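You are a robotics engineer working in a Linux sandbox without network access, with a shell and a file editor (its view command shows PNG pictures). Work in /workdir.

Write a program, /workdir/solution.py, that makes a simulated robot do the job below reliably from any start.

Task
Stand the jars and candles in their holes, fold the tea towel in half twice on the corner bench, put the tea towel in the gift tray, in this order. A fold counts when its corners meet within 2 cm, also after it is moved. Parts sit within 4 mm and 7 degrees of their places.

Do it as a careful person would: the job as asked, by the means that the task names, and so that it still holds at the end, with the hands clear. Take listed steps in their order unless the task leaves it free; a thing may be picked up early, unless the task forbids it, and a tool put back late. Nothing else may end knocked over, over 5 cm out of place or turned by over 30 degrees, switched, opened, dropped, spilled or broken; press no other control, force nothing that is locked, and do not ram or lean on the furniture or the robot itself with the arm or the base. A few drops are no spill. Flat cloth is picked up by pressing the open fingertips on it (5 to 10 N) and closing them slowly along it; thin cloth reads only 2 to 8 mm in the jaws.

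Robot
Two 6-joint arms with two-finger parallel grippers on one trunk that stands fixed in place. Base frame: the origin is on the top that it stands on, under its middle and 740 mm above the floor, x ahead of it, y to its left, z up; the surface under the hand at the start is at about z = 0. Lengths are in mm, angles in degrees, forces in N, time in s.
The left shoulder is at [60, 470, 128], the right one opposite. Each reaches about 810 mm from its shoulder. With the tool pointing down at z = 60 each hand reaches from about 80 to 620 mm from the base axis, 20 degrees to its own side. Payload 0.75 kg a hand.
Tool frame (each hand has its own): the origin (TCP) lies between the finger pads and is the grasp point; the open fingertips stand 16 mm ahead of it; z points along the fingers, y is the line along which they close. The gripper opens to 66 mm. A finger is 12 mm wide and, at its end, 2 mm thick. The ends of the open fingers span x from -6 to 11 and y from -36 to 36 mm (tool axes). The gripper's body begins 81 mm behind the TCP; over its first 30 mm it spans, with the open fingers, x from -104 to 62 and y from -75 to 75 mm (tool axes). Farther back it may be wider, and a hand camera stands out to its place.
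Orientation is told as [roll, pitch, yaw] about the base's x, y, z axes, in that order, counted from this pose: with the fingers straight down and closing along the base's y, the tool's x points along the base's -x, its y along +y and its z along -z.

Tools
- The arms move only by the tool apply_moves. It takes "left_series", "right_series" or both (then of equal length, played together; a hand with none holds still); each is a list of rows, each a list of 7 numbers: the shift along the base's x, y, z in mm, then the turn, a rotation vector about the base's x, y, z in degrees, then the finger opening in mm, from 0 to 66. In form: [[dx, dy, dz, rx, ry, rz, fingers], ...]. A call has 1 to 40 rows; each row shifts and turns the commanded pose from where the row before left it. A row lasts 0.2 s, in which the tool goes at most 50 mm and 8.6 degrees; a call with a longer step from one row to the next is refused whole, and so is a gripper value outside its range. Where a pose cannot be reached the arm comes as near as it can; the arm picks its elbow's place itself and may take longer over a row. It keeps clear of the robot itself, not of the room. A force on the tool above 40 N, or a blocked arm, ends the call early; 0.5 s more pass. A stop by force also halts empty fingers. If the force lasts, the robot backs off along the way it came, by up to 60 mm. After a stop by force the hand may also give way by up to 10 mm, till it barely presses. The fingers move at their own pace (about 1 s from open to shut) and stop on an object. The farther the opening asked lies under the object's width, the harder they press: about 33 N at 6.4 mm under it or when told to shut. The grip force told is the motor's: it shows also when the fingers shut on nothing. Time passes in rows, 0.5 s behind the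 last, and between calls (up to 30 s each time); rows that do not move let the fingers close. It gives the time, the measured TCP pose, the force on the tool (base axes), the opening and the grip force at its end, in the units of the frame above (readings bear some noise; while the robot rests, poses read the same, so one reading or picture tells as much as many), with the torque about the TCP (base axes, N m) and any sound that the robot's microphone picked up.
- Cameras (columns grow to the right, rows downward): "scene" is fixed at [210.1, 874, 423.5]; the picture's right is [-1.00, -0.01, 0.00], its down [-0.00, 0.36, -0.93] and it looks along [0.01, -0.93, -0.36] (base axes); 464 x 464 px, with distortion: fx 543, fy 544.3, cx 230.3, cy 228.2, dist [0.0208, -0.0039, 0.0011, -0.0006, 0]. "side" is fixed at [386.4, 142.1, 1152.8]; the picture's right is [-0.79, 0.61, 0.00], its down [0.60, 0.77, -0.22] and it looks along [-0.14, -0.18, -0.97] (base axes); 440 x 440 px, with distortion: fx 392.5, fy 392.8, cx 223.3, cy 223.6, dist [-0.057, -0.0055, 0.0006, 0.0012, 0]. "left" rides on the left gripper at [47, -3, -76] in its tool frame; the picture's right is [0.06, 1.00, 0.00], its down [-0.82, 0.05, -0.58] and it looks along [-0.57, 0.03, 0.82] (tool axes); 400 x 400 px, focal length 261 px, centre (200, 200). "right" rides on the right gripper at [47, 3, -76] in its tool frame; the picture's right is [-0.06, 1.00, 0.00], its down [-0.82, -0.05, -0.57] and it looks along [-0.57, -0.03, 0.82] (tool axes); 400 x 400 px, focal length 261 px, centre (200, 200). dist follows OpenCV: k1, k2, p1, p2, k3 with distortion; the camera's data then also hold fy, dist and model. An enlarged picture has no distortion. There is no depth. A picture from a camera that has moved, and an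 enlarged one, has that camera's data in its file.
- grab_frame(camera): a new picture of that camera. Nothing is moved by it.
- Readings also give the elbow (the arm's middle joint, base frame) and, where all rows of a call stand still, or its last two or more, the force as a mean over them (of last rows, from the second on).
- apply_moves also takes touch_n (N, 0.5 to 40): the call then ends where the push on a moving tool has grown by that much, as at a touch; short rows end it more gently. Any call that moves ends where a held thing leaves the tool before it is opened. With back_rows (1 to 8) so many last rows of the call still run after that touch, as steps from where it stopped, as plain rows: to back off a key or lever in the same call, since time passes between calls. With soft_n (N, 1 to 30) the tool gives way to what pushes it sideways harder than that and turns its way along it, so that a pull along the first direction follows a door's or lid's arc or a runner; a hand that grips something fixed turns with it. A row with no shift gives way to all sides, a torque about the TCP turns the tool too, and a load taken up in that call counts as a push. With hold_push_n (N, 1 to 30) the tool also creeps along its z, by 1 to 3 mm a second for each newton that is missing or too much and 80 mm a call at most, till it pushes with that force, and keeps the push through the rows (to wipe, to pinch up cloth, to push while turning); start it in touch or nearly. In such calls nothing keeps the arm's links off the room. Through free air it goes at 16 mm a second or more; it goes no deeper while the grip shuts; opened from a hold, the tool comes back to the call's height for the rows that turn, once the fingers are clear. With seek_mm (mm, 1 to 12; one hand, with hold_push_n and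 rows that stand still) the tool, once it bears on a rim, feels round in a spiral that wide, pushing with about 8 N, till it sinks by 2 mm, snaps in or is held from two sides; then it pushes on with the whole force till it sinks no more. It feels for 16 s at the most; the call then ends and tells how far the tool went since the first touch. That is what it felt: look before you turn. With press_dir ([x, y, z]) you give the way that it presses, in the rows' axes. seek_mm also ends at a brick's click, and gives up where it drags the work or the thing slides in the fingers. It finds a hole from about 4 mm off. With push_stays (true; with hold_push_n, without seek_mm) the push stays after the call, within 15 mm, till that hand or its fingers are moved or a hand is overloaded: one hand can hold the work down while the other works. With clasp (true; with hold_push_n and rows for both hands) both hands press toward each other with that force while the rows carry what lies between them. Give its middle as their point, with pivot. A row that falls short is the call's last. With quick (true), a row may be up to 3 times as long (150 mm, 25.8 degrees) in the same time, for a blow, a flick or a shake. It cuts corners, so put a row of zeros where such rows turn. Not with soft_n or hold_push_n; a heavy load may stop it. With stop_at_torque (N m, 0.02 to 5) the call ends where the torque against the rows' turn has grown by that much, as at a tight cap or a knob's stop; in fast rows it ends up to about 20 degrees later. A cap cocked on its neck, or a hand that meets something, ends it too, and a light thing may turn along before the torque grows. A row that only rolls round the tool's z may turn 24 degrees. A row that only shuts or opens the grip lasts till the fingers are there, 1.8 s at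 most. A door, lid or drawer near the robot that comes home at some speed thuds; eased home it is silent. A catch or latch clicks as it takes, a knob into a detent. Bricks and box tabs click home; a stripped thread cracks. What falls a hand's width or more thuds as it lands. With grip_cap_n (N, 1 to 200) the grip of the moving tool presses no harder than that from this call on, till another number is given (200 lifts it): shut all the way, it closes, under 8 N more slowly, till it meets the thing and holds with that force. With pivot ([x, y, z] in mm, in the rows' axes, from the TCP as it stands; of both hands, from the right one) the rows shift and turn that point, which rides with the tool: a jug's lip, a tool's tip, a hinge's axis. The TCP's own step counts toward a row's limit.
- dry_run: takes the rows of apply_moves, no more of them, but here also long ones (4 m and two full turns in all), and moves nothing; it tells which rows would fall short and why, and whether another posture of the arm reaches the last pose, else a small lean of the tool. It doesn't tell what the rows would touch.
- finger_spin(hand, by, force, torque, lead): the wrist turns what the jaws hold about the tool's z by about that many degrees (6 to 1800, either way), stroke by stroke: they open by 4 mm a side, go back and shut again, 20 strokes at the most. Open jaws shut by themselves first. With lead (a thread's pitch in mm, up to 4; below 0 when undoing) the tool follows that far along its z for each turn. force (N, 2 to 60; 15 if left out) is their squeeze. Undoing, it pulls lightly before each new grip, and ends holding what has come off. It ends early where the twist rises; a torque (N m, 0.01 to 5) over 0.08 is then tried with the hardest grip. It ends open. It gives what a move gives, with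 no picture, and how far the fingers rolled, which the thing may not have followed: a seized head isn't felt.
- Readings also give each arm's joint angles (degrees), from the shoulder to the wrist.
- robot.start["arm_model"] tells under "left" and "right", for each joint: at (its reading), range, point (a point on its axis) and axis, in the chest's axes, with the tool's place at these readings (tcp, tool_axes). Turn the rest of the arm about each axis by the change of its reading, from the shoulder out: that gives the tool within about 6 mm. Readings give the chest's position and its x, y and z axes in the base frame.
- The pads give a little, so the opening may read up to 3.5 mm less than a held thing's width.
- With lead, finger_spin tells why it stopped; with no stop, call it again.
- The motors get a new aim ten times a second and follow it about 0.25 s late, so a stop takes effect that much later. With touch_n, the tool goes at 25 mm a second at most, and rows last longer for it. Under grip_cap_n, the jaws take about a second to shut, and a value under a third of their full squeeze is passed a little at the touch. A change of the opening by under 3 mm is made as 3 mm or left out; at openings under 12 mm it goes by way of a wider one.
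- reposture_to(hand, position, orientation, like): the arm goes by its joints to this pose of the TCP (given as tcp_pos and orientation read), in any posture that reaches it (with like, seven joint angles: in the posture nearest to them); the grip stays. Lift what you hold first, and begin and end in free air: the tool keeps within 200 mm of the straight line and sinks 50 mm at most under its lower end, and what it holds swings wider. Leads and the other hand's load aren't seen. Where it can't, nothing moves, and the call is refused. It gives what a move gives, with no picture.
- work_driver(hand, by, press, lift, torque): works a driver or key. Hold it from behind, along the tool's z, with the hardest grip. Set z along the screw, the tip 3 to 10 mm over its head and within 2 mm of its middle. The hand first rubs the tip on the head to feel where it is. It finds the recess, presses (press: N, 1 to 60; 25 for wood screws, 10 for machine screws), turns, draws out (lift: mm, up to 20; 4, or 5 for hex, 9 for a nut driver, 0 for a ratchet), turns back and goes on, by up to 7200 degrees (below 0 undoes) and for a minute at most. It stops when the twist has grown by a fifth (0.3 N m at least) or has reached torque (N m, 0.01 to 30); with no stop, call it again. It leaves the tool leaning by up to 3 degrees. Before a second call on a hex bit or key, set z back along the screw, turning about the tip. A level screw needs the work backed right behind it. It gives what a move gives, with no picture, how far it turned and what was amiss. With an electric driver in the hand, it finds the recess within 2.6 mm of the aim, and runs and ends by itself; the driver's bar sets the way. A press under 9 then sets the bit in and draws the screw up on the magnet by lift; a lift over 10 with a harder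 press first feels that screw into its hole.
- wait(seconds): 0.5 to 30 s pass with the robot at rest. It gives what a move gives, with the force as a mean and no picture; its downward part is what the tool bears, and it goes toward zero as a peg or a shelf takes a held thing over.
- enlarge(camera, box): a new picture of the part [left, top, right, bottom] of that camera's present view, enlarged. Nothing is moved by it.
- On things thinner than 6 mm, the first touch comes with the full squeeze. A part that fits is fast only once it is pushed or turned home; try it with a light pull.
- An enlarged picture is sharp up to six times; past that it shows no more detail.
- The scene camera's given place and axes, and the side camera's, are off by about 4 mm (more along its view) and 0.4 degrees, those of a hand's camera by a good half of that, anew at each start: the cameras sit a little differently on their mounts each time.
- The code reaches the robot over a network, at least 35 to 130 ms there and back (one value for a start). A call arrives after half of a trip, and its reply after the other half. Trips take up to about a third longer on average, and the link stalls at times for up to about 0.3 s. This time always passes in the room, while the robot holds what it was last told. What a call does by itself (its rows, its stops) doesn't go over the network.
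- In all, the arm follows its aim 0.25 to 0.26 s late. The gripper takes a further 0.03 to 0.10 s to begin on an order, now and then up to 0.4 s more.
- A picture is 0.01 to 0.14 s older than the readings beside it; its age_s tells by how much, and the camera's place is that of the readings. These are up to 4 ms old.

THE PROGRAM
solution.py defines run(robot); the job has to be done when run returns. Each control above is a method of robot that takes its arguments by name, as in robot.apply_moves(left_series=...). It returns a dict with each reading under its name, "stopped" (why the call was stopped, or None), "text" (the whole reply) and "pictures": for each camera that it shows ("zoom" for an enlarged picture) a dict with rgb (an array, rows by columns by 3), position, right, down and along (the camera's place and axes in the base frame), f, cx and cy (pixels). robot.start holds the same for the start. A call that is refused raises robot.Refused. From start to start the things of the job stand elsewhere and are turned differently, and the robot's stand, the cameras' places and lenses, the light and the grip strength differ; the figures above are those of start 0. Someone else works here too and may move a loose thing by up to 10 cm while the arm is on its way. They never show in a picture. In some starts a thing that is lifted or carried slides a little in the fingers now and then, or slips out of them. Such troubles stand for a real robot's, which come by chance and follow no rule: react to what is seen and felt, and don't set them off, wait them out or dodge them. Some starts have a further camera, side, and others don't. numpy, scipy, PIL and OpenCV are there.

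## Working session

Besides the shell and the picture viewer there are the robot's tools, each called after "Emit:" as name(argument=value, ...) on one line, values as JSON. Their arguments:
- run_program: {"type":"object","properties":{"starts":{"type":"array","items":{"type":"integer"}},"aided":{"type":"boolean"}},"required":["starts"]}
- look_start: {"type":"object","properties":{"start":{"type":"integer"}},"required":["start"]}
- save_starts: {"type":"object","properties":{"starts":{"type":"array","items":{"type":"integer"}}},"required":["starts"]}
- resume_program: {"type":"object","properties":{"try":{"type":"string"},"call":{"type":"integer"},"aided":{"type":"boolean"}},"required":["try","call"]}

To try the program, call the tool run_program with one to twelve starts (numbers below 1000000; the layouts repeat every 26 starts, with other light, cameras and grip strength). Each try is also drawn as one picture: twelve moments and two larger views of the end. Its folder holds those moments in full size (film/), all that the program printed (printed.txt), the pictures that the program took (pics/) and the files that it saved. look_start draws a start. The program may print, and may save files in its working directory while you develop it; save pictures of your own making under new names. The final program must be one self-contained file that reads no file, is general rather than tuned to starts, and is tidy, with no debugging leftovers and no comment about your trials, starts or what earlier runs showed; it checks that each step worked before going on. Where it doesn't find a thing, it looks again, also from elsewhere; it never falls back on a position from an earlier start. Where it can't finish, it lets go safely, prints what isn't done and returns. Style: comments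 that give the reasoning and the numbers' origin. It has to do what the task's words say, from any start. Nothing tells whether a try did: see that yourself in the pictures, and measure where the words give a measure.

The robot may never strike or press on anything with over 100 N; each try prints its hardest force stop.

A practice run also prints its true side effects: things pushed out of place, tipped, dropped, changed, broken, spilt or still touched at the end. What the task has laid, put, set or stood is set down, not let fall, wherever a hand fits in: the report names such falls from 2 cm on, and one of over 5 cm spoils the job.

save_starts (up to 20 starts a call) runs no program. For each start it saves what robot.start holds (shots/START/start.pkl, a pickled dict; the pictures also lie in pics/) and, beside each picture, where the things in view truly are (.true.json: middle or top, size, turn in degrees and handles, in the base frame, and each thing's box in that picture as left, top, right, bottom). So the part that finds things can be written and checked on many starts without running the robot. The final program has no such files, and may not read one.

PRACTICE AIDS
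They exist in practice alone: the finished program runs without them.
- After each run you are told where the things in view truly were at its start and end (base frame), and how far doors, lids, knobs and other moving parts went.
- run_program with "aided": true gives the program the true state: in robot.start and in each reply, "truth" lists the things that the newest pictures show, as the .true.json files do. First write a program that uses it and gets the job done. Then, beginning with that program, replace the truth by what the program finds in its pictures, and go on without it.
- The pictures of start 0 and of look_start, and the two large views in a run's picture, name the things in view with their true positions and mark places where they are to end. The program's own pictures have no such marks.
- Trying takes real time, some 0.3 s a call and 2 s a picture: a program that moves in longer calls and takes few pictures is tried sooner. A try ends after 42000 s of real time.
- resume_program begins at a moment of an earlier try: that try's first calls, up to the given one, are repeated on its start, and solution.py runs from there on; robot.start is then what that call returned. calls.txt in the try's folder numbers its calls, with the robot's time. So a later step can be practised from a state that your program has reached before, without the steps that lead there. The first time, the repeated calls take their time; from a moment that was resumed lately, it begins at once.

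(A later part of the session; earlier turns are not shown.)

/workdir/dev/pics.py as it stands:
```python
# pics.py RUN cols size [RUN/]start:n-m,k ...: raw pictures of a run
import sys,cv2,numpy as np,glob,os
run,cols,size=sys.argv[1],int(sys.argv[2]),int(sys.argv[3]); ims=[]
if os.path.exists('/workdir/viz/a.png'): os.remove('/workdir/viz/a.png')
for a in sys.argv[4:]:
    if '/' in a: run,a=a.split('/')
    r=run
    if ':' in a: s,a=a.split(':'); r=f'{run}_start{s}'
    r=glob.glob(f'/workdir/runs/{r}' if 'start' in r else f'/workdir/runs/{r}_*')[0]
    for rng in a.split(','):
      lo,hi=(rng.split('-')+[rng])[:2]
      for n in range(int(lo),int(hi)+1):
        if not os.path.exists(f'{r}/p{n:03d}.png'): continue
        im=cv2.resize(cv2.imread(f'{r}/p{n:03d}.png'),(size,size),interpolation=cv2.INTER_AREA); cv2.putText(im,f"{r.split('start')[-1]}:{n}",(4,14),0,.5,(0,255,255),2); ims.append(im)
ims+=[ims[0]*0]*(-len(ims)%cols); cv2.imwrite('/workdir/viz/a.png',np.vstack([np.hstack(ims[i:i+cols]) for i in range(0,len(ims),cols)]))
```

View /workdir/viz/b.png

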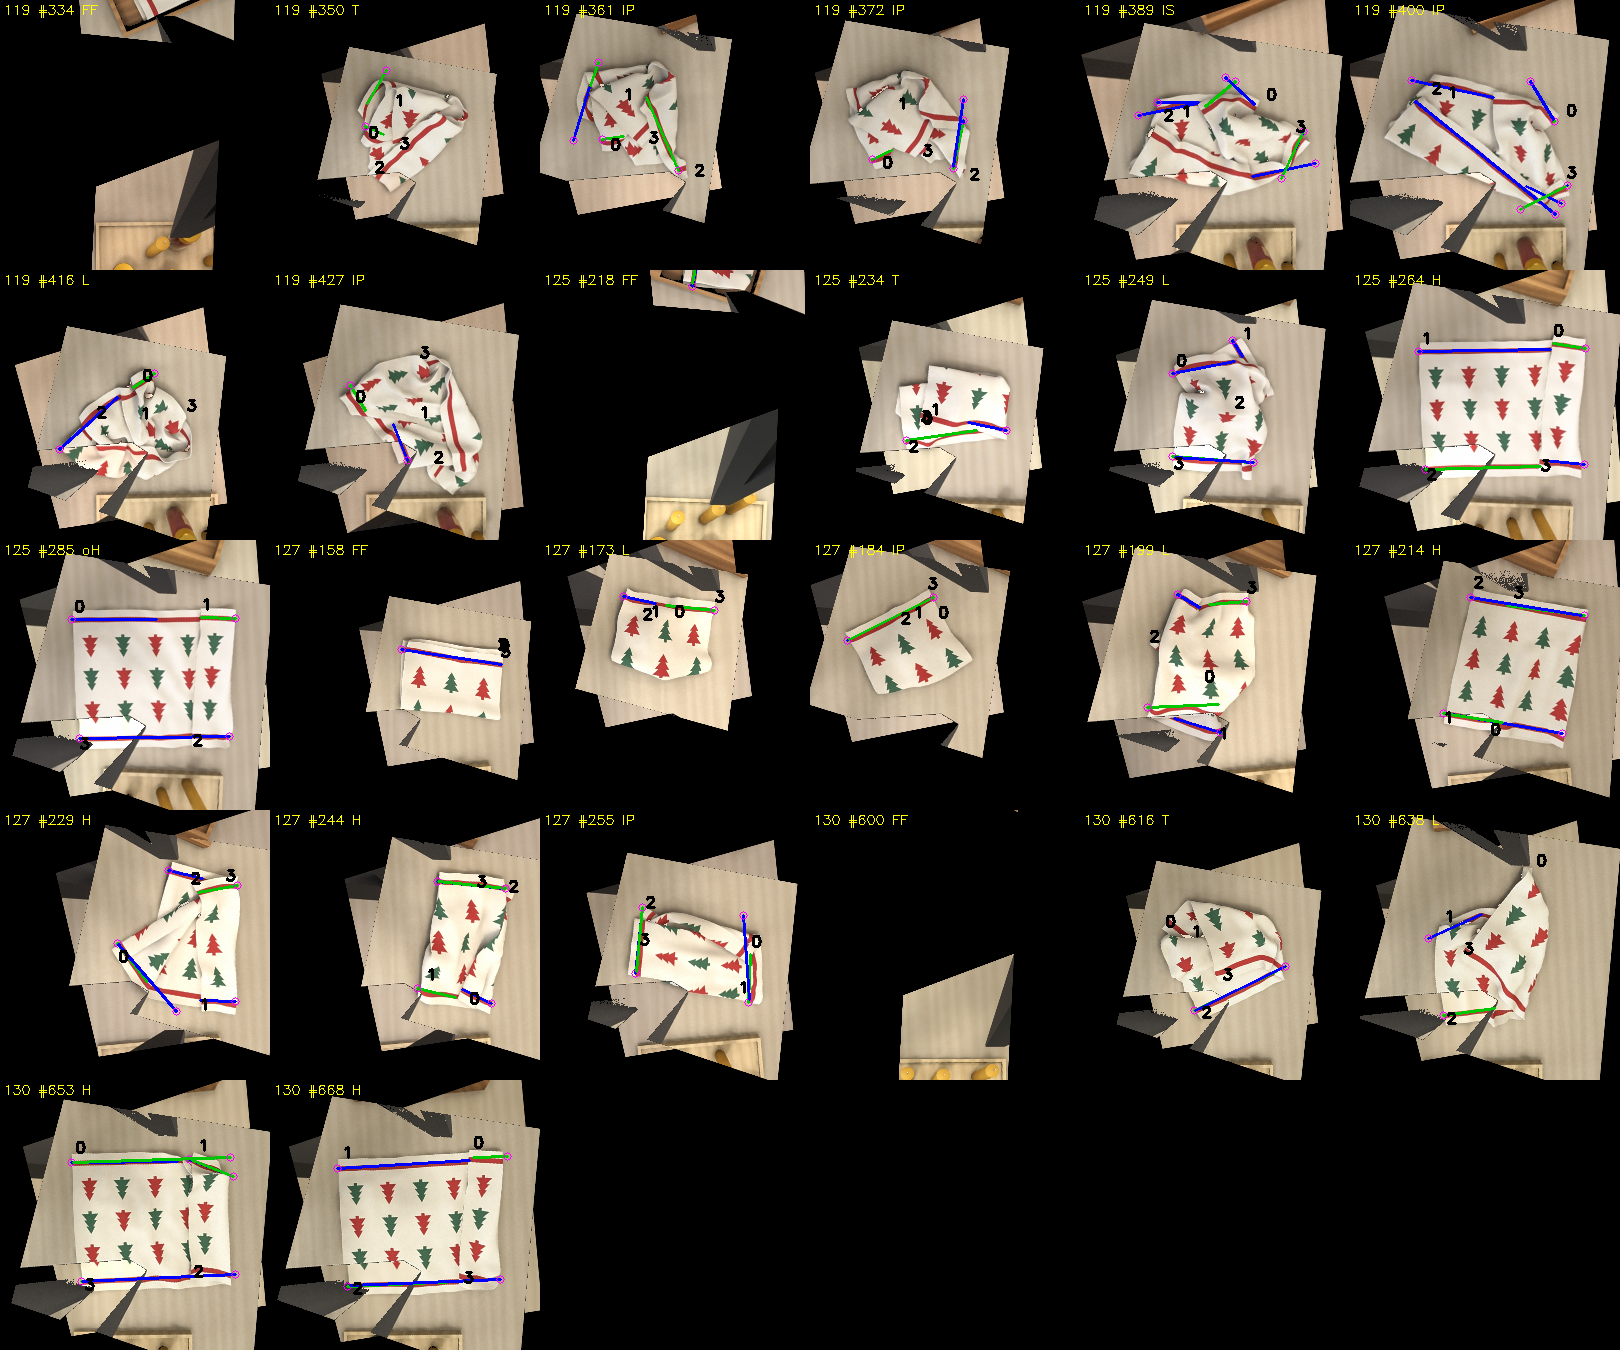

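```bash
cd /workdir && grep -E "^#(20[5-9]|21[0-9]|22[0-9]) " runs/166_start130/log.txt | cut -c1-170; for n in 263 292 322 351; do grep -E "^#$n " runs/166_start130/log.txt | cut -c1-170; done;  grep -E "^#(54[0-9]|55[0-9]|56[0-2]) " runs/166_start130/log.txt | cut -c1-170; python3 dev/pics.py 166 5 340 130:57,59,60,61,64,67,70,115,118 119:82,84,85 125:42,45,49
```

```text
#205 t=453.3 apply left_s=16 l [304.0, 91.2, 88.4] [9.9, -15.0, -89.0] F[1.0, -0.9, 3.0] o65.4 g0.1
#206 pic 59 {'camera': 'left'} 
#207 t=454.9 apply left_s=4 l [306.8, 91.9, 70.8] [10.4, -15.5, -89.9] F[-0.7, -0.5, 1.7] o44.4 g0.0
#208 t=456.1 apply left_s=3 l [306.9, 91.2, 36.8] [10.4, -15.5, -89.9] F[0.6, -0.3, 2.9] o44.4 g0.0
#209 t=457.4 apply left_s=4 l [309.1, 89.3, 22.9] [10.3, -15.8, -89.8] F[-2.9, 4.4, 17.5] o44.7 g1.6
#210 t=458.6 apply left_s=3 hold_p=6 l [309.0, 89.4, 22.9] [10.2, -15.9, -89.7] F[0.4, -3.7, 5.4] o44.4 g0.1
#211 t=460.9 apply left_s=9 hold_p=6 l [328.5, 90.5, 22.4] [10.1, -16.2, -89.5] F[-4.5, 4.0, 8.3] o3.3 g9.4
#212 t=462.4 apply left_s=5 l [337.9, 93.5, 56.4] [-17.1, -33.6, -76.9] F[-4.7, 3.4, -0.1] o2.4 g6.7
#213 t=466.4 apply right_=17 r [286.5, 40.4, 88.5] [-56.2, -13.6, 111.1] F[1.2, 3.0, 2.2] o65.7 g0.0
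#214 t=467.4 apply right_=2 r [298.9, 60.2, 60.1] [-56.7, -13.8, 111.7] F[-1.9, -6.0, 1.5] o65.7 g0.0
#215 t=468.6 apply right_=3 r [299.7, 61.3, 48.7] [-56.5, -13.8, 111.6] F[-1.4, -2.4, 1.2] o65.7 g0.0
#216 t=469.5 apply right_=2 r [298.8, 58.6, 44.5] [-56.3, -13.4, 111.8] F[0.5, 2.6, 3.0] o65.4 g0.1
#217 t=470.5 apply right_=2 r [299.6, 61.1, 47.8] [-56.2, -13.9, 111.3] F[-1.0, -5.8, 1.2] o65.7 g0.2
#218 t=472.2 apply right_=6 r [335.7, 43.1, 47.2] [-56.5, -13.7, 111.8] F[1.4, 6.5, -3.6] o65.7 g0.1
#219 t=473.2 apply right_=2 left_s=2 l [337.1, 94.1, 43.7] [-16.9, -34.1, -77.1] F[1.0, 0.1, 1.5] o2.4 g6.3 | r [333.3, 42.6, 48.2] [-56.0, -13.3, 111.7] F[0.9, -0.5, -3.
#220 t=474.4 apply right_=1 r [329.0, 42.4, 45.9] [-56.3, -13.7, 111.7] F[0.9, 0.2, 1.8] o52.5 g0.0
#221 t=475.3 apply right_=1 r [325.8, 42.4, 41.6] [-56.2, -14.0, 111.7] F[2.1, 0.8, 2.0] o39.6 g0.0
#222 t=476.6 apply right_=1 r [322.5, 41.9, 34.0] [-56.0, -13.2, 111.6] F[-0.5, -1.6, 1.5] o29.7 g0.0
#223 t=477.3 apply right_=1 r [321.1, 44.0, 33.2] [-56.6, -13.5, 112.0] F[0.5, 0.3, 2.5] o19.5 g0.1
#224 t=478.6 apply right_=1 r [317.6, 43.4, 28.7] [-56.3, -14.1, 111.8] F[-0.4, -0.1, 1.5] o12.3 g0.0
#225 t=479.8 apply right_=1 r [313.6, 43.0, 23.7] [-55.9, -14.0, 111.7] F[0.8, 1.7, 2.0] o2.4 g3.9
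#226 t=480.8 apply right_=2 r [313.6, 42.9, 23.7] [-56.0, -14.0, 111.7] F[0.6, 2.3, 6.1] o2.4 g3.4
#227 t=481.7 apply right_=2 r [321.9, 41.3, 34.6] [-56.4, -13.4, 111.8] F[-0.7, -1.0, -3.1] o30.6 g0.0
#228 t=484.3 apply right_=10 r [272.8, 40.5, 99.6] [-56.5, -14.2, 111.5] F[-0.7, 0.6, -2.3] o30.6 g0.0
#229 t=485.8 apply left_s=5 l [324.1, 90.5, 31.1] [4.1, -15.9, -88.0] F[-4.0, 4.9, 0.4] o2.4 g6.6
#263 t=545.4 apply right_=2 r [290.2, 57.8, 25.4] [-56.7, -13.6, 110.6] F[1.5, 0.6, 8.1] o2.1 g33.1
#292 t=591.8 apply right_=2 r [295.3, 62.7, 25.7] [-56.7, -14.4, 108.5] F[2.0, 1.4, 6.1] o2.1 g32.6
#322 t=639.3 apply right_=2 r [294.4, 59.4, 25.0] [-56.3, -14.3, 108.0] F[1.1, 2.5, 1.9] o2.1 g33.5
#351 t=687.7 apply right_=2 r [291.1, 59.5, 25.4] [-56.6, -13.8, 108.4] F[0.6, -1.0, 9.1] o2.7 g4.2
#540 t=1129.2 apply left_s=16 l [298.7, 96.6, 93.3] [9.9, -15.3, -91.1] F[1.1, -1.1, 3.0] o66.0 g0.0
#541 pic 117 {'camera': 'left'} 
#542 t=1130.8 apply left_s=4 l [303.6, 93.4, 68.8] [10.4, -15.4, -91.5] F[0.6, -1.7, 3.2] o44.1 g0.1
#543 t=1132.0 apply left_s=3 l [302.8, 93.8, 34.7] [9.9, -15.0, -91.2] F[-0.5, -2.4, 2.0] o44.1 g0.1
#544 t=1133.3 apply left_s=4 l [303.8, 92.5, 22.7] [10.0, -15.5, -91.4] F[-3.8, 7.1, 17.7] o44.4 g1.2
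#545 t=1134.5 apply left_s=3 hold_p=6 l [303.6, 92.6, 22.8] [9.9, -15.5, -91.3] F[2.8, -4.5, 7.1] o43.8 g0.0
#546 t=1136.9 apply left_s=9 hold_p=6 l [322.7, 92.5, 22.9] [10.4, -15.9, -91.5] F[-4.8, 3.1, 8.5] o3.3 g33.3
#547 t=1138.5 apply left_s=5 l [332.9, 95.1, 56.4] [-16.9, -33.8, -78.6] F[-4.3, 3.2, -0.2] o3.3 g32.8
#548 t=1142.5 apply right_=17 r [281.5, 45.3, 89.0] [-56.0, -13.8, 109.2] F[0.3, 1.3, 1.6] o66.0 g0.0
#549 t=1143.4 apply right_=2 r [293.8, 67.6, 59.8] [-56.5, -13.7, 110.2] F[-1.0, -6.0, 2.1] o66.0 g0.1
#550 t=1144.6 apply right_=3 r [294.6, 67.5, 47.6] [-56.6, -14.2, 110.0] F[0.1, 0.4, 1.4] o66.0 g0.0
#551 t=1146.3 apply right_=6 r [329.8, 47.5, 45.7] [-56.2, -13.4, 109.9] F[2.1, 6.7, -2.4] o66.0 g0.0
#552 t=1147.3 apply right_=2 left_s=2 l [332.0, 96.0, 44.1] [-17.0, -33.8, -78.4] F[2.2, -0.4, 2.3] o3.3 g32.9 | r [329.3, 49.4, 49.7] [-55.9, -13.7, 110.2] F[-1.0, -1.5,
#553 t=1148.6 apply right_=1 r [327.0, 48.3, 44.7] [-56.6, -13.8, 109.8] F[-0.4, 1.7, 1.8] o53.1 g0.2
#554 t=1149.8 apply right_=1 r [322.5, 47.8, 39.0] [-56.1, -13.6, 109.9] F[-0.2, 1.5, 2.2] o39.9 g0.1
#555 t=1150.6 apply right_=1 r [318.8, 48.6, 36.3] [-56.0, -14.1, 109.8] F[0.3, 0.9, 1.8] o30.0 g0.2
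#556 t=1151.8 apply right_=1 r [316.3, 49.0, 32.7] [-56.4, -14.1, 109.8] F[0.9, 1.7, 2.1] o20.1 g0.1
#557 t=1153.1 apply right_=1 r [313.5, 48.7, 27.2] [-56.4, -14.0, 110.4] F[1.0, 1.3, 2.1] o12.0 g0.1
#558 t=1154.3 apply right_=1 r [310.0, 48.3, 25.2] [-56.5, -13.9, 110.4] F[2.9, 4.5, 8.6] o3.9 g6.4
#559 t=1155.3 apply right_=2 r [310.0, 48.3, 25.2] [-56.5, -13.9, 110.4] F[3.6, 3.2, 8.6] o3.9 g5.9
#560 t=1156.4 apply left_s=1 l [330.0, 96.1, 41.5] [-17.1, -33.6, -78.4] F[1.2, -1.0, 1.9] o24.3 g0.1
#561 t=1158.0 apply left_s=5 l [330.2, 121.8, 103.9] [-17.1, -33.9, -78.4] F[-0.9, -0.2, -3.4] o24.3 g0.0
#562 t=1161.3 apply left_s=14 l [304.4, 327.1, 282.1] [0.0, -1.3, -0.4] F[0.9, -0.6, -4.2] o24.3 g0.0
```

View /workdir/viz/a.png

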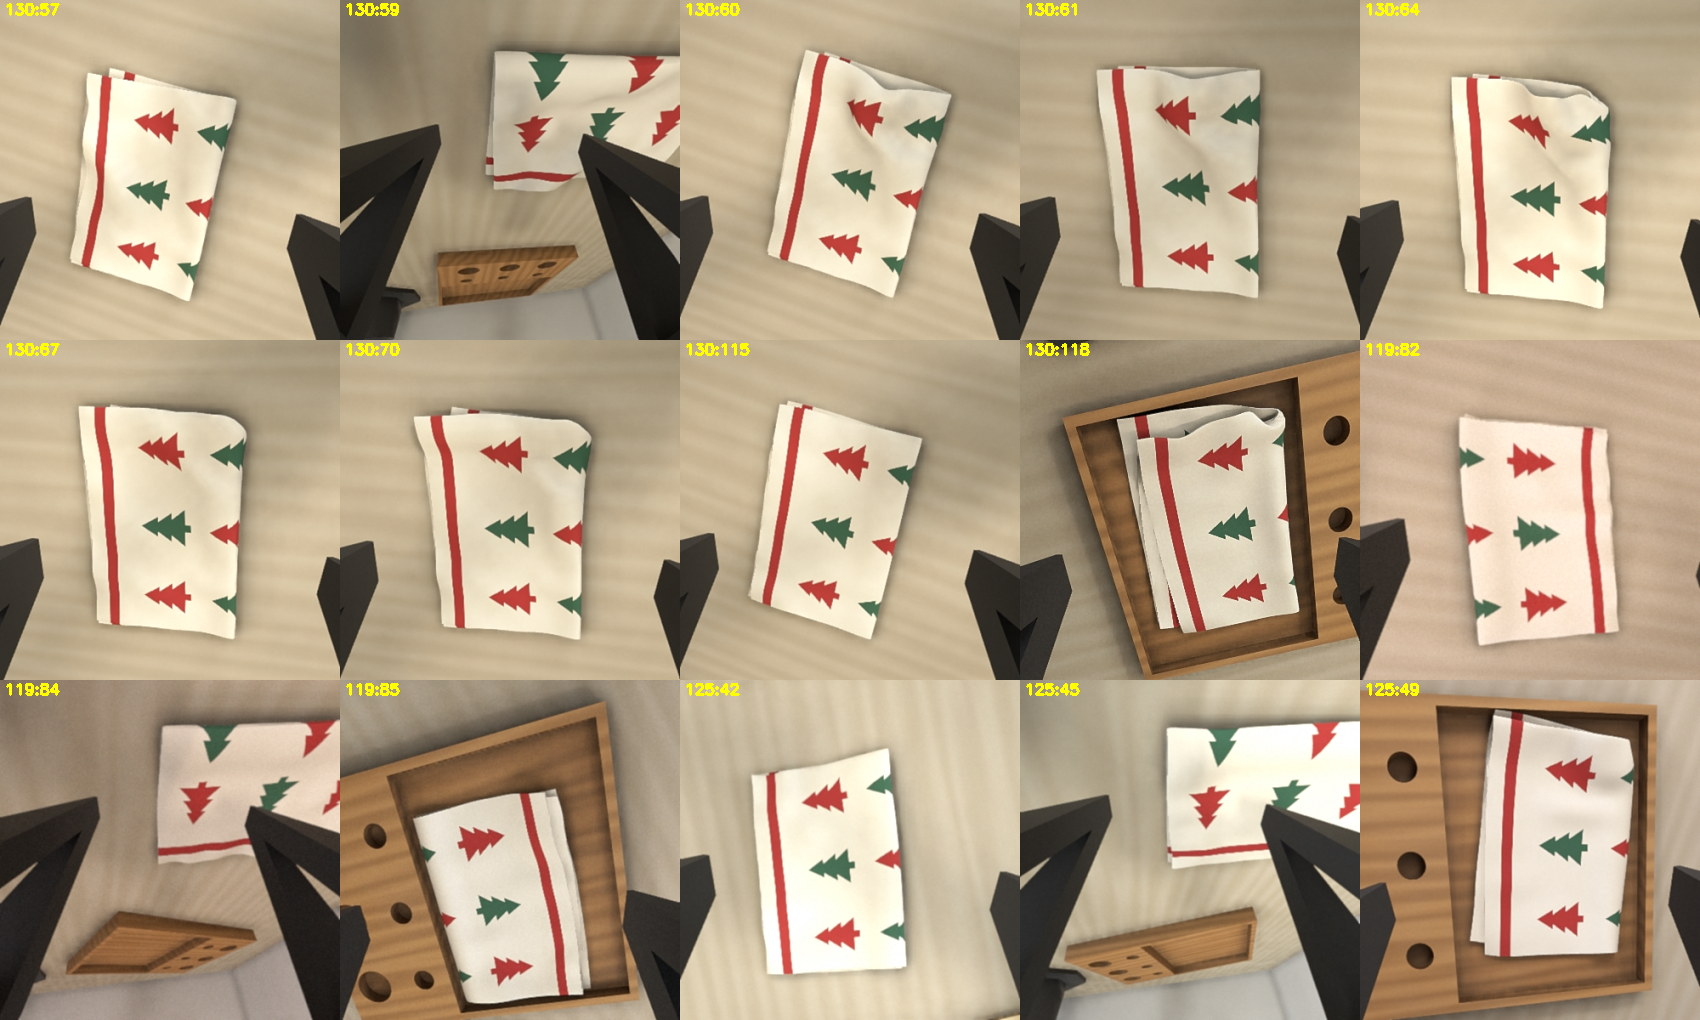

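```bash
cd /workdir && wc -l src/*.py && cat src/88_stow.py
```

```text
   182 src/10_core.py
    39 src/15_bias.py
   226 src/20_motion.py
   232 src/30_picture.py
   176 src/40_tray.py
   129 src/45_eyes.py
    52 src/50_survey.py
    67 src/52_tray_move.py
   215 src/55_parts_sight.py
   368 src/60_parts.py
   320 src/70_cloth_sight.py
    84 src/72_stack_sight.py
   137 src/75_site.py
   508 src/80_spread.py
   270 src/85_fold.py
   169 src/88_stow.py
    67 src/90_run.py
  3241 total


# ---------------------------------------------------------------- putting the towel in the tray

class Scoop:
    """The hands' poses for taking the folded towel by the middle of the end that has the creases.

    `edge` is that middle and `angle` points from there along the towel. The right hand keeps its
    lean from first to last, so that the towel hangs square from it."""

    DEPTH, LEAN = 22, 20
    # Along and above `edge`. The hem is drawn in over the bay's rim, which bends all layers to trail,
    # so that none tucks under; from then on the towel is kept just taut.
    LAYING = ((265, 270), (265, 200), (225, 178), (185, 165), (150, 153), (112, 130), (80, 94), (48, 48), (25, 19))

    def __init__(self, edge, angle):
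        self.edge, self.angle = edge, angle

    def left(self, along, inside, height, roll, lean):
        """The left hand that far inside the second fold, which lies 70 mm beside the middle."""
        place = self.edge + along * toward(self.angle) + (70 - inside) * toward(self.angle + 90) + height * UP
        return {LEFT: tipped(LEFT, place, self.angle, roll, [lean])}

    def right(self, along, height, roll, opening=0):
        place = self.edge + along * toward(self.angle) + height * UP
        return {RIGHT: tipped(RIGHT, place, self.angle, roll, [self.LEAN], opening)}

    def at_corner(self, bite, opening):
        """One finger `bite` inside the crease; the roll brings the other down beside the stack, onto the bench."""
        return self.left(bite - opening / 2, 11, 3, 9, 15)

    def raised(self, bite, height=42):
        return self.left(bite, 17, height, -15, 35)

    def under(self, along, height=5, opening=66):
        return self.right(along, height, 52, opening)

    def entry(self, along):
        """The right hand near the raised corner, where the gap under the towel is widest."""
        return Scoop(self.edge + 20 * toward(self.angle + 90), self.angle).under(along)

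    def lifting(self):
        """Up and over the towel, so that it is hardly dragged."""
        return [self.right(*step) for step in (
            (32, 22, 46), (42, 36, 40), (58, 68, 35), (75, 100, 30), (75, 165, 25), (50, 270, 20))]

    def taking(self):
        return [self.at_corner(26, 44), self.raised(26) | self.entry(-12), self.under(self.DEPTH), *self.lifting()]

    def layings(self):
        """Ways to lay the towel down, as (cost, poses): best from far out, and with the held end laid flat.

        The last pose draws the fingers off it."""
        for hem, first_roll, last_roll in product((265, 250, 235), (0, 15, 30, 45), (30, 20, 10, 0)):
            rolls = np.interp(range(len(self.LAYING)), (1, 4, 7), (first_roll, first_roll / 2, last_roll))
            # Rolled fingers hold the hem out by 0.6 mm for each degree. It must not come down on the arm's own foot.
            poses = [self.right(min(along, hem - 0.6 * roll), height, roll)[RIGHT]
                     for (along, height), roll in zip(self.LAYING, rolls)]
            poses.append(self.right(25 - 1.1 * last_roll, 85, last_roll)[RIGHT])
            line = self.edge + hem * toward(self.angle) + np.linspace(-70, 70, 9)[:, None] * toward(self.angle + 90)
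            gap = box_distance((line - SHOULDER[RIGHT])[:, :2], vec(102, 102)).min()
            yield 0.4 * (265 - hem) + 0.2 * first_roll + 0.4 * (30 - last_roll) + 3 * max(35 - gap, 0), poses


class Packer(Folder):
    """Carries the folded towel into the tray's bay."""

    def laying(self):
        """The right hand's best poses for laying the towel in the bay, either way round.

        The open corners tend to land 4 mm far out, and must not come to lie on the rim."""
        tray = self.eyes.tray
        ways = [way for angle in (tray.pose[2], tray.pose[2] + 180)
                for way in Scoop(tray.to_base(BAY_MIDDLE, 0) + turn_z(angle) @ vec(-LENGTH / 4, 4, 0), angle).layings()]
        return [{RIGHT: pose} for pose in self.site.best_ways({RIGHT: ways}, 10)[0][RIGHT]]

    def scoop_lack(self, middle, angle):
        """How far the hands fall short of taking up a folded towel that lies so."""
        return self.site.lack(Scoop(middle - LENGTH / 4 * toward(angle + 90), angle + 90).taking(), 50)

    def turn_quarter(self, quarter):
        """Turns the folded towel so that its creases face the robot, where the hands can take it; gives it, or None."""
        poses = [(vec(x, y, 0), angle)
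                 for x in range(300, 441, 10) for y in range(-60, 121, 10) for angle in range(-100, -39, 5)]
        costs = [self.site.crowding(middle, angle, QUARTER_SIZE + 10)
                 + 0.03 * abs(angle + 90) + 0.01 * norm(middle - quarter.middle) for middle, angle in poses]
        # The cloth lags behind the fingers' turn by some 10 degrees.
        goal = cheapest(poses, costs, lambda pose: max(self.scoop_lack(pose[0], pose[1] + off) for off in (0, 12)))
        handles = {hand: SIDE[hand] * vec(-35, 70, 0) for hand in HANDS}
        for _ in range(3):
            if not quarter or self.scoop_lack(quarter.middle, quarter.angle) < 3:
                return quarter
            start = quarter.middle, quarter.angle
            quarter = self.measure_quarter(*(goal if self.slide_to(QUARTER_SIZE, start, goal, handles) else start))
        return None

    def take_quarter(self, quarter, bite):
        """Takes all four layers in the right hand; gives the scoop.

        A finger only pushes a flat crease ahead of it. So the left hand first raises the corner
        at which all layers are one, and the finger goes in below."""
        body, angle, opening = self.body, quarter.angle + 90, bite + 18
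        by_corner = lambda corner: Scoop(corner - 70 * toward(angle + 90), angle)
        above = lifted(by_corner(quarter.corner).at_corner(bite, opening)[LEFT], 70)
        body.travel({LEFT: above}, opening=66, height=120)
        if (shift := self.view(LEFT).shift_from(quarter.cloth, quarter.corner)) is None:
            raise Slip
        corner, scoop = by_corner(quarter.corner + shift), Scoop(quarter.crease + shift, angle)
        self.sweep(corner.at_corner(bite, opening), opening, toward(angle))
        self.carry([corner.raised(bite)], speed=80)
        body.travel(scoop.under(-25, 50), opening=66, height=100)
        self.come_down(scoop.entry(-12))
        self.carry([scoop.entry(scoop.DEPTH), scoop.under(scoop.DEPTH)], speed=60)
        self.carry([scoop.under(scoop.DEPTH, 8) | corner.raised(bite, 30)], speed=60, rest=0)
        for opening in (53, 40, 30, 20, 12, 0):
            self.carry([scoop.under(scoop.DEPTH, 8, opening)], opening=opening, rest=0)
        body.fingers([RIGHT], [0, 0])
        # Four layers read 3 mm or more, the upper two alone 2.5 mm or less.
        if body.arm[RIGHT].opening < 2.75:
            self.carry([scoop.under(scoop.DEPTH, 8, 30)], opening=30)
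            self.carry([scoop.under(-20, 8, 30), scoop.under(-30, 70, 30)], speed=60)
            self.carry([corner.left(16, 11, 10, 3, 15)], speed=60)
            raise Slip
        body.fingers([LEFT], [24])
        self.carry([corner.left(24, -10, 90, -15, 35)], speed=100)
        body.park([LEFT])
        return scoop

    def lay_in_bay(self, scoop, steps):
        self.carry(scoop.lifting(), speed=100)
        if self.body.travel(steps[0], speed=140, rest=4):
            raise Slip
        self.carry(steps[1:-1], speed=90)
        self.body.fingers([RIGHT], [24])
        self.carry(steps[-1:], speed=60)

    def neat_in_bay(self):
        """Looks at the towel in the bay and squares it up; says whether it lies there folded."""
        tray = self.eyes.tray
        middle = tray.to_base(BAY_MIDDLE, 0)
        quarter = self.square_up(middle, tray.pose[2] - 90, RIGHT, 12.0)
        return bool(quarter) and not quarter.spoilt and norm(quarter.middle - middle) < 40

    def stow(self, quarter):
        """Puts the towel in the bay, as long as it lies neatly folded on the bench; says whether that worked."""
        # A deeper bite gathers an arch even where the corner does not curl up, but draws the upper crease in.
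        for bite in (26, 29, 32, 26, 38):
            quarter = quarter and quarter.neat and self.turn_quarter(quarter)
            if not (quarter and quarter.neat) or quarter.askew:
                break
            locate_tray(self.body, self.eyes)
            steps = self.laying()
            try:
                self.lay_in_bay(self.take_quarter(quarter, bite), steps)
                return self.neat_in_bay()
            except Slip:
                self.set_down()
                quarter = self.measure_quarter(quarter.middle, quarter.angle)
        return False

    def fold_and_stow(self):
        """Folds the towel and puts it in the bay; whatever spoils a fold, it is spread out anew."""
        for attempt in range(6):
            try:
                if self.stow(self.fold_again(self.fold_once(strict=attempt < 3))):
                    return
            except Slip:
                self.set_down()
        raise Trouble("the tea towel cannot be folded neatly")
```

```bash
cd /workdir && cat src/85_fold.py src/90_run.py
```

```text
# ---------------------------------------------------------------- folding

# Half the size of the towel after one fold and after two: across the stripes, and along them.
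HALF_SIZE, QUARTER_SIZE = vec(WIDTH / 2, LENGTH / 4), vec(WIDTH / 4, LENGTH / 4)


class Flap:
    """The hands' poses for the second fold, which turns the near side of the half over to the far one.

    `place` tells where the cloth lies that is so far along from the crease and across from the near
    edge; `angle` points across; `shifts` tell how far beside that each hand sees it. The fingers are
    rolled toward the cloth that hangs from them."""

    # How far along, and how deep, each hand holds the edge.
    GRIPS = {LEFT: (165, 28), RIGHT: (9, 20)}

    def __init__(self, place, angle, shifts=None):
        self.angle = angle
        self.place = lambda hand, along, across: place(along, across) + (shifts[hand] if shifts else 0)

    def right(self, along, across, height, roll, lean=25):
        return tipped(RIGHT, self.place(RIGHT, along, across) + height * UP, self.angle, roll, [lean])

    def under(self, along, across, height=4, opening=66, roll=55):
        """The left hand with one finger under the edge."""
        return tipped(LEFT, self.place(LEFT, along, across) + height * UP, self.angle, roll, [25], opening)

    def swung(self, angle, height=None, beyond=0, opening=0, last_roll=-32):
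        """Both hands with the edge swung over by that angle.

        The cloth's bend takes 10 mm off the way, and the grips draw the edge 2 mm toward the crease."""
        poses = {}
        # The left hand stands up early on the way, or its wrist would pass through the straight posture.
        for hand, first_roll, leans in ((LEFT, 45, (25, 14, 18, 30)), (RIGHT, 10, (25, 28, 32, 35))):
            along, depth = self.GRIPS[hand]
            start, end = self.place(hand, along, depth), self.place(hand, along + 2, WIDTH - depth)
            out, up, _ = toward(angle)
            place = start + (1 - out) / 2 * (end - start) + (beyond - 10 * angle / 180) * toward(self.angle)
            poses[hand] = tipped(hand, place + (height or 10 + 0.4 * up * norm(end - start)) * UP, self.angle,
                                 np.interp(angle, (0, 90, 180), (first_roll, 0, last_roll)),
                                 np.interp(angle, (0, 30, 75, 180), leans) + np.arange(0, 19, 2), opening)
        return poses

    def raised_edge(self):
        """The right hand holding the edge up, and the left one about to reach under it."""
        return {RIGHT: self.right(17, 24, 33, -15, 30), LEFT: self.under(50, -10)}

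    def wiping(self):
        """The open fingers' way off the edge, on which the upper ones smooth it down."""
        return [self.swung(180, height, beyond, 20, roll) for height, beyond, roll in (
            (12, 22, -32), (10, 30, -1), (10, 52, -1), (70, 55, -1))]

    def key_steps(self):
        return [{RIGHT: self.right(9, 2, 2, 5, 15)}, self.raised_edge(), {LEFT: self.under(165, 28, opening=50)},
                *map(self.swung, (15, 30, 45, 90)), self.swung(180, 11), *self.wiping()]


class Folder(Spreader):
    """Folds the flat towel twice."""

    def stretch(self, spots, by):
        """Presses the two hands on these spots and moves them apart by that much, as measured."""
        out = {hand: unit(spots[hand] - spots[OTHER[hand]]) for hand in HANDS}
        if not self.press_on({hand: [spots[hand], spots[hand] + by / 2 * out[hand]] for hand in HANDS}, 5):
            return
        goals = {hand: self.tip(hand) @ out[hand] + by / 2 for hand in HANDS}
        for _ in range(4):
            left = {hand: max(goals[hand] - self.tip(hand) @ out[hand], 0) for hand in HANDS}
            if sum(left.values()) < 1:
                break
            self.body.shift({hand: left[hand] * out[hand] for hand in HANDS}, rows=3, hold_push_n=5)
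        self.lift_off(HANDS)

    def unshear(self, layers):
        """Takes out the shear by which the towel's ends would miss each other; gives its layers, or None.

        The weave keeps a shear even as it hangs. A pull along the shorter diagonal undoes it
        between the fingers; the first 4 mm of the pull spring back. The aim lies 8 mm to the side that
        makes up for the longer way which the outer layer has to go round the second fold."""
        shear = lambda: np.radians(np.mean([layer.shear for layer in layers.values()]))
        first, far = shear(), max(min(layer.own[:, 0].max() for layer in layers.values()) - 15, 212)
        for _ in range(3):
            miss = first * LENGTH + (shear() - first) * (far - 20) + 8
            if abs(miss) < 6:
                break
            us = {LEFT: 20, RIGHT: far} if miss > 0 else {LEFT: far, RIGHT: 20}
            self.stretch({hand: layers[hand].at(us[hand], 115 * SIDE[hand]) for hand in HANDS}, 4 + 0.85 * abs(miss))
            if not (layers := self.flat_layers(self.look())):
                break
        return layers

    def fold_across(self, layers):
        """The first fold: hangs the towel from its middle line and lays it down away from the robot; gives its middle.

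        The far half, with the kink left from spreading, comes to lie below."""
        edges = {hand: layers[hand].at(LENGTH / 2 + 1, SIDE[hand] * WIDTH / 2) for hand in HANDS}
        ways = lambda: {hand: self.edge_grips(edges[hand], -SIDE[hand] * layers[hand].v) for hand in HANDS}
        above = {hand: lifted(path[0], 90) for hand, path in self.site.best_ways(ways(), PINCH)[0].items()}
        shifts = self.sight(above, layers, edges)
        edges = {hand: edges[hand] + shifts[hand] for hand in HANDS}
        if not (poses := self.take_up(ways(), again=0)):
            raise Slip
        ridge, across = (edges[LEFT] + edges[RIGHT]) / 2, unit(edges[LEFT] - edges[RIGHT])
        spans = {hand: (0, (place + axes @ TIP - ridge) @ across + SIDE[hand]) for hand, (place, axes) in poses.items()}
        ahead = toward(self.lane_angle)
        start = (ridge - self.lane_middle) @ ahead
        pose = lambda place, roll=0: self.facing_poses(place, spans, roll)
        # The hems meet the bench at a height of 182, on a gentle slope, so that even curled corners trail
        # and do not tuck under. The fingers end tipped toward the cloth, so that the ridge is laid flat too.
        laying = lambda middle: [pose(middle + along * ahead + height * UP, roll) for along, height, roll in (
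            (-190, 215, 0), (-188, 192, 0), (-140, 177, 0), (-95, 158, 0), (-62, 137, 0), (-30, 108, 0),
            (15, 62, 0), (50, 30, -20), (80, 14, -45), (103, 36, -45))]
        middles = [self.in_lane(along, across) for along in range(-45, 46, 10) for across in range(-24, 25, 6)]
        costs = self.site.crowding(middles, self.lane_angle + 90, HALF_SIZE + [6, 10]) + [
            0.01 * norm(middle - self.in_lane(-10, 0)) for middle in middles]
        middle = cheapest(middles, costs, lambda middle: self.site.lack(laying(middle)[:1] + laying(middle)[-3:], 24))
        steps = laying(middle)
        self.carry([pose(self.in_lane(start, 0, 150)), pose(self.in_lane(start, 0, 215)), steps[0]], speed=110, rest=4)
        self.carry(steps[1:-1], speed=100)
        self.body.fingers(HANDS, [24])
        self.carry([steps[-1], pose(middle + 103 * ahead + 100 * UP, -10)], speed=100)
        return middle

    def measure_half(self, middle, angle):
        """The half that should lie there, with its open end to the left of `angle`."""
        picture = self.look_over(LEFT, rectangle(middle, angle, HALF_SIZE + 20, 3))
        cloth = Cloth([picture], 4.0)
        top = top_layer(cloth, toward(angle - 90))
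        return top and Half(top, cloth)

    def measure_quarter(self, middle, angle, hand=LEFT, height=6.0):
        """The folded towel that should lie there, with its open end to the left of `angle`."""
        picture = self.look_over(hand, rectangle(middle, angle, QUARTER_SIZE + 30, 3))
        cloth = Cloth([picture], height)
        return Quarter(cloth, angle) if cloth.mask.any() else None

    def slide_to(self, half, start, goal, handles):
        """Presses both hands on the folded towel and draws it from one pose to another."""
        way = self.site.way_for(half, start, goal, handles)
        # The fingers part a little as they go, which keeps the cloth between them taut.
        return self.drag({hand: [middle + turn_z(angle) @ (handle + 5 * i / len(way) * unit(handle)) + 3 * UP
                                 for i, (middle, angle) in enumerate(way)] for hand, handle in handles.items()},
                         vec([wrap(angle - start[1]) for _, angle in way]))

    def flap_lack(self, middle, angle):
        """How far the hands fall short of making the second fold on a half that lies so."""
        def place(along, across):
            return middle + turn_z(angle) @ vec(vec(across, along) - HALF_SIZE, 0)

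        return self.site.lack(Flap(place, angle).key_steps(), 40)

    def turn_half(self, half):
        """Turns the half so that a stripe faces the robot, where the hands can fold it; gives it, or None."""
        poses = [(vec(x, y, 0), angle)
                 for x in range(270, 371, 10) for y in range(-20, 221, 10) for angle in range(-30, 31, 5)]
        costs = [self.site.crowding(middle, angle, HALF_SIZE + [0, 15])
                 + 0.03 * abs(angle - 5) + 0.01 * norm(middle - [315, 60, 0]) for middle, angle in poses]
        goal = cheapest(poses, costs, lambda pose: max(self.flap_lack(pose[0], pose[1] + off) for off in (-6, 6)))
        # At these corners the fingers pull most of the cloth after them, and push little ahead.
        handles = {hand: SIDE[hand] * vec(100, 62, 0) for hand in HANDS}
        for _ in range(3):
            start = half.middle, half.angle
            half = self.measure_half(*(goal if self.slide_to(HALF_SIZE, start, goal, handles) else start))
            if not half or self.flap_lack(half.middle, half.angle) < 4:
                return half
        return None

    def fold_once(self, strict):
        """Spreads the towel and folds it in half; gives the half, or None. If `strict`, it has to leave a margin."""
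        layers = self.unshear(self.spread())
        half = layers and self.measure_half(self.fold_across(layers), self.lane_angle + 90)
        return None if half and strict and not half.true else half

    def close_toward(self, hands, openings, way, push):
        """Narrows the jaws step by step, so that the finger on that side stays put; gives why it stopped, or None."""
        rows = [vec(way * (before - after) / 2, 0, 0, 0, after).tolist()
                for before, after in zip(openings, openings[1:])]
        return self.body.apply({hand: rows for hand in hands}, hold_push_n=push)

    def sweep(self, poses, opening, inward):
        """Grips an edge: one finger stays on the cloth while the other sweeps in along the bench."""
        self.touch_down(poses, opening, 6)
        if self.close_toward(poses, [*range(opening, 11, -4), 0], inward, 6):
            self.body.fingers(poses, [0, 0])
        if self.empty(poses):
            raise Slip

    def fold_over(self, half, roll):
        """The second fold: takes the near edge at both ends and turns it over.

        The right hand sweeps the edge up at the crease, where the layers are one. That opens
        the way for a finger of the left hand, which runs along under both layers to the corner."""
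        body, top = self.body, half.top
        layers = dict.fromkeys(HANDS, top)
        shifts = self.sight(Flap(half.at, half.angle).swung(90, 90), layers,
                            {hand: half.at(along, depth) for hand, (along, depth) in Flap.GRIPS.items()})
        flap = Flap(half.at, half.angle, shifts)
        self.sweep({RIGHT: flap.right(9, 2, 2, roll, 15)}, 40, top.v)
        poses = flap.raised_edge()
        self.carry([{RIGHT: poses[RIGHT]}], speed=80)
        # Wide open, the upper finger comes down well above the raised edge and beyond it.
        body.travel({LEFT: flap.under(100, -20, 50)}, opening=66, height=100)
        self.come_down({LEFT: poses[LEFT]})
        self.carry([{LEFT: flap.under(50, 30)}], speed=60)
        self.carry([{LEFT: flap.under(110, 30), RIGHT: flap.right(9, 20, 20, 10)}], speed=60, rest=0)
        self.carry([{LEFT: flap.under(165, 28)}], speed=60)
        for opening, roll in ((53, 55), (40, 53), (30, 50), (20, 47), (12, 45), (0, 45)):
            self.carry([{LEFT: flap.under(165, 28, 5, opening, roll)}], opening=opening, rest=0)
        body.fingers([LEFT], [0, 0])
        if self.empty(HANDS):
            raise Slip
        self.carry([flap.swung(angle) for angle in range(15, 91, 15)], speed=100, rest=2)
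        views = self.views()
        near_side = [flap.place(LEFT, *spot) for spot in product(range(90, 190, 4), range(0, 80, 4))]
        if views[LEFT].at(views[LEFT].ink, np.array(near_side)).mean() > 0.03:
            # The lower layer has stayed behind, so the upper one is laid back on it.
            self.carry([flap.swung(60), flap.swung(30), flap.swung(0, 8)], speed=100)
            self.carry([flap.swung(0, 8, 0, 24)], opening=24)
            self.carry([flap.swung(0, 8, -40, 24), flap.swung(0, 70, -45, 24)], speed=50)
            raise Slip
        # Lifting the edge drags the far side by up to 25 mm, so the landing is aimed anew.
        far_side = {hand: half.at(along, WIDTH - depth) for hand, (along, depth) in Flap.GRIPS.items()}
        seen = self.shifts_seen(views, layers, far_side, 30)
        flap = Flap(half.at, half.angle, {hand: shifts[hand] if seen[hand] is None else seen[hand] for hand in HANDS})
        self.carry([flap.swung(angle) for angle in range(105, 151, 15)], speed=100, rest=0)
        self.carry([flap.swung(165), flap.swung(180, 11)], speed=60)
        self.carry([flap.swung(180, 11, 0, 20)], opening=20)
        self.carry(flap.wiping(), speed=50)

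    def draw_top_over(self, quarter, hand, height, roll):
        """Pins the uncovered lower layers with one fingertip, while the other draws the top layer toward it."""
        # The top layer turns about the middle of its crease, so this part of it moves 15 degrees toward that end.
        way, opening = turn_z(-15) @ quarter.out, int(min(quarter.uncovered + 20, 38))
        pin = quarter.edge + min(quarter.uncovered - 4, 20) * quarter.out + (height - 3) * UP
        ways = [(abs(lean), [tipped(hand, pin - (opening / 2 + 1) * way, heading(-way), roll, [lean], side=side)])
                for lean in range(-10, 41, 10) for side in (1, -1)]
        place, axes = self.site.best_ways({hand: ways}, 14)[0][hand][0]
        self.body.travel({hand: (place + 70 * UP, axes)}, opening=66, height=140)
        if (shift := self.view(hand, height).shift_from(quarter.cloth, quarter.edge)) is not None:
            self.touch_down({hand: (place + shift, axes)}, opening, 6)
            self.close_toward([hand], [*range(opening, 16, -4), 13], way, 6)
            self.lift_off([hand])

    def square_up(self, middle, angle, hand=LEFT, height=6.0):
        """Draws the top layer of the folded towel there over the others, if it ends short; gives the towel, or None."""
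        # Both fingertips bear at a roll of some 4 degrees; the hand's true roll is searched for around that.
        for roll in (4, 3, 5.5, 1.5, 7, None):
            quarter = self.measure_quarter(middle, angle, hand, height)
            if roll is None or not (quarter and 11 < quarter.uncovered < 50):
                return quarter
            self.draw_top_over(quarter, hand, height, roll)
            middle = quarter.middle

    def fold_again(self, half):
        """Makes the second fold, as long as there is a neat half to make it on; gives the result, or None."""
        # Two layers call for a roll of 5 degrees in the sweep, but the hand's true roll is only known to 3 or 4.
        for roll in (5, 3.5, 7.5, 2, 10):
            if half and half.neat and self.flap_lack(half.middle, half.angle) >= 4:
                half = self.turn_half(half)
            if not (half and half.neat):
                break
            try:
                self.fold_over(half, roll)
                return self.square_up(half.at(LENGTH / 4, 3 * WIDTH / 4), half.angle)
            except Slip:
                self.set_down()
                half = self.measure_half(half.middle, half.angle)
        return None


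# ---------------------------------------------------------------- the job

class Job:
    """The job's steps."""

    def __init__(self, robot):
        self.body = Body(robot)
        self.eyes = Eyes(self.body)
        self.towel = Packer(self.body, self.eyes)
        self.goods = Goods(self.body, self.eyes, self.towel.site)
        self.tray_home = None

    def make_room(self):
        """Finds tray, board and parts; draws the tray aside, for room to fold in, and the towel off the tray."""
        body, eyes, towel, site = self.body, self.eyes, self.towel, self.towel.site
        survey_arms(body, eyes)
        picture = self.goods.view(*BOARD_VIEWS[0])
        site.notice(picture)
        site.loose_parts = standing_parts(picture)
        towel.choose_lane()
        self.tray_home = eyes.tray.pose.copy()
        # Turning the towel after its first fold takes a gap of some 420 mm between board and tray.
        draw_tray_aside(body, eyes, min(-200, site.board_edge - 420))
        cloth = towel.clear_tray()
        self.goods.choose_handover(lambda points: np.minimum(towel.room(points), cloth.distance(points)))

    def put_tray_back(self):
        if self.tray_home is not None:
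            pull_tray(self.body, self.eyes, lambda tray: norm((tray.pose - self.tray_home)[:2]))

    def tidy_up(self):
        """Draws the tray back to where it stood, and sees that all is still in it."""
        self.put_tray_back()
        self.goods.stand_all()
        if not self.towel.neat_in_bay():
            raise Trouble("the tea towel no longer lies folded in the tray")
        self.body.park()

    def let_go_safely(self):
        """Lowers whatever the hands hold till it bears on something, and takes them out of the way."""
        body = self.body
        for hand, arm in body.arm.items():
            if arm.asked_opening == 0 and arm.opening > 12:
                body.move(hand, on_bench(arm.place), touch_n=8)
        self.towel.set_down()
        self.put_tray_back()
        body.park()


def run(robot):
    job = Job(robot)
    steps = [("make room on the bench", job.make_room),
             ("stand the jars and candles in their holes", job.goods.stand_all),
             ("fold the tea towel twice and put it in the tray", job.towel.fold_and_stow),
             ("put the tray back and check it", job.tidy_up)]
    try:
        while steps:
            steps[0][1]()
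            steps.pop(0)
    except (Trouble, Slip, robot.Refused) as trouble:
        print(f"Stopped: {trouble}. Not done: {'; '.join(name for name, _ in steps)}.")
        try:
            job.let_go_safely()
        except (Trouble, robot.Refused) as further:
            print(f"The hands could not be taken out of the way: {further}.")
```

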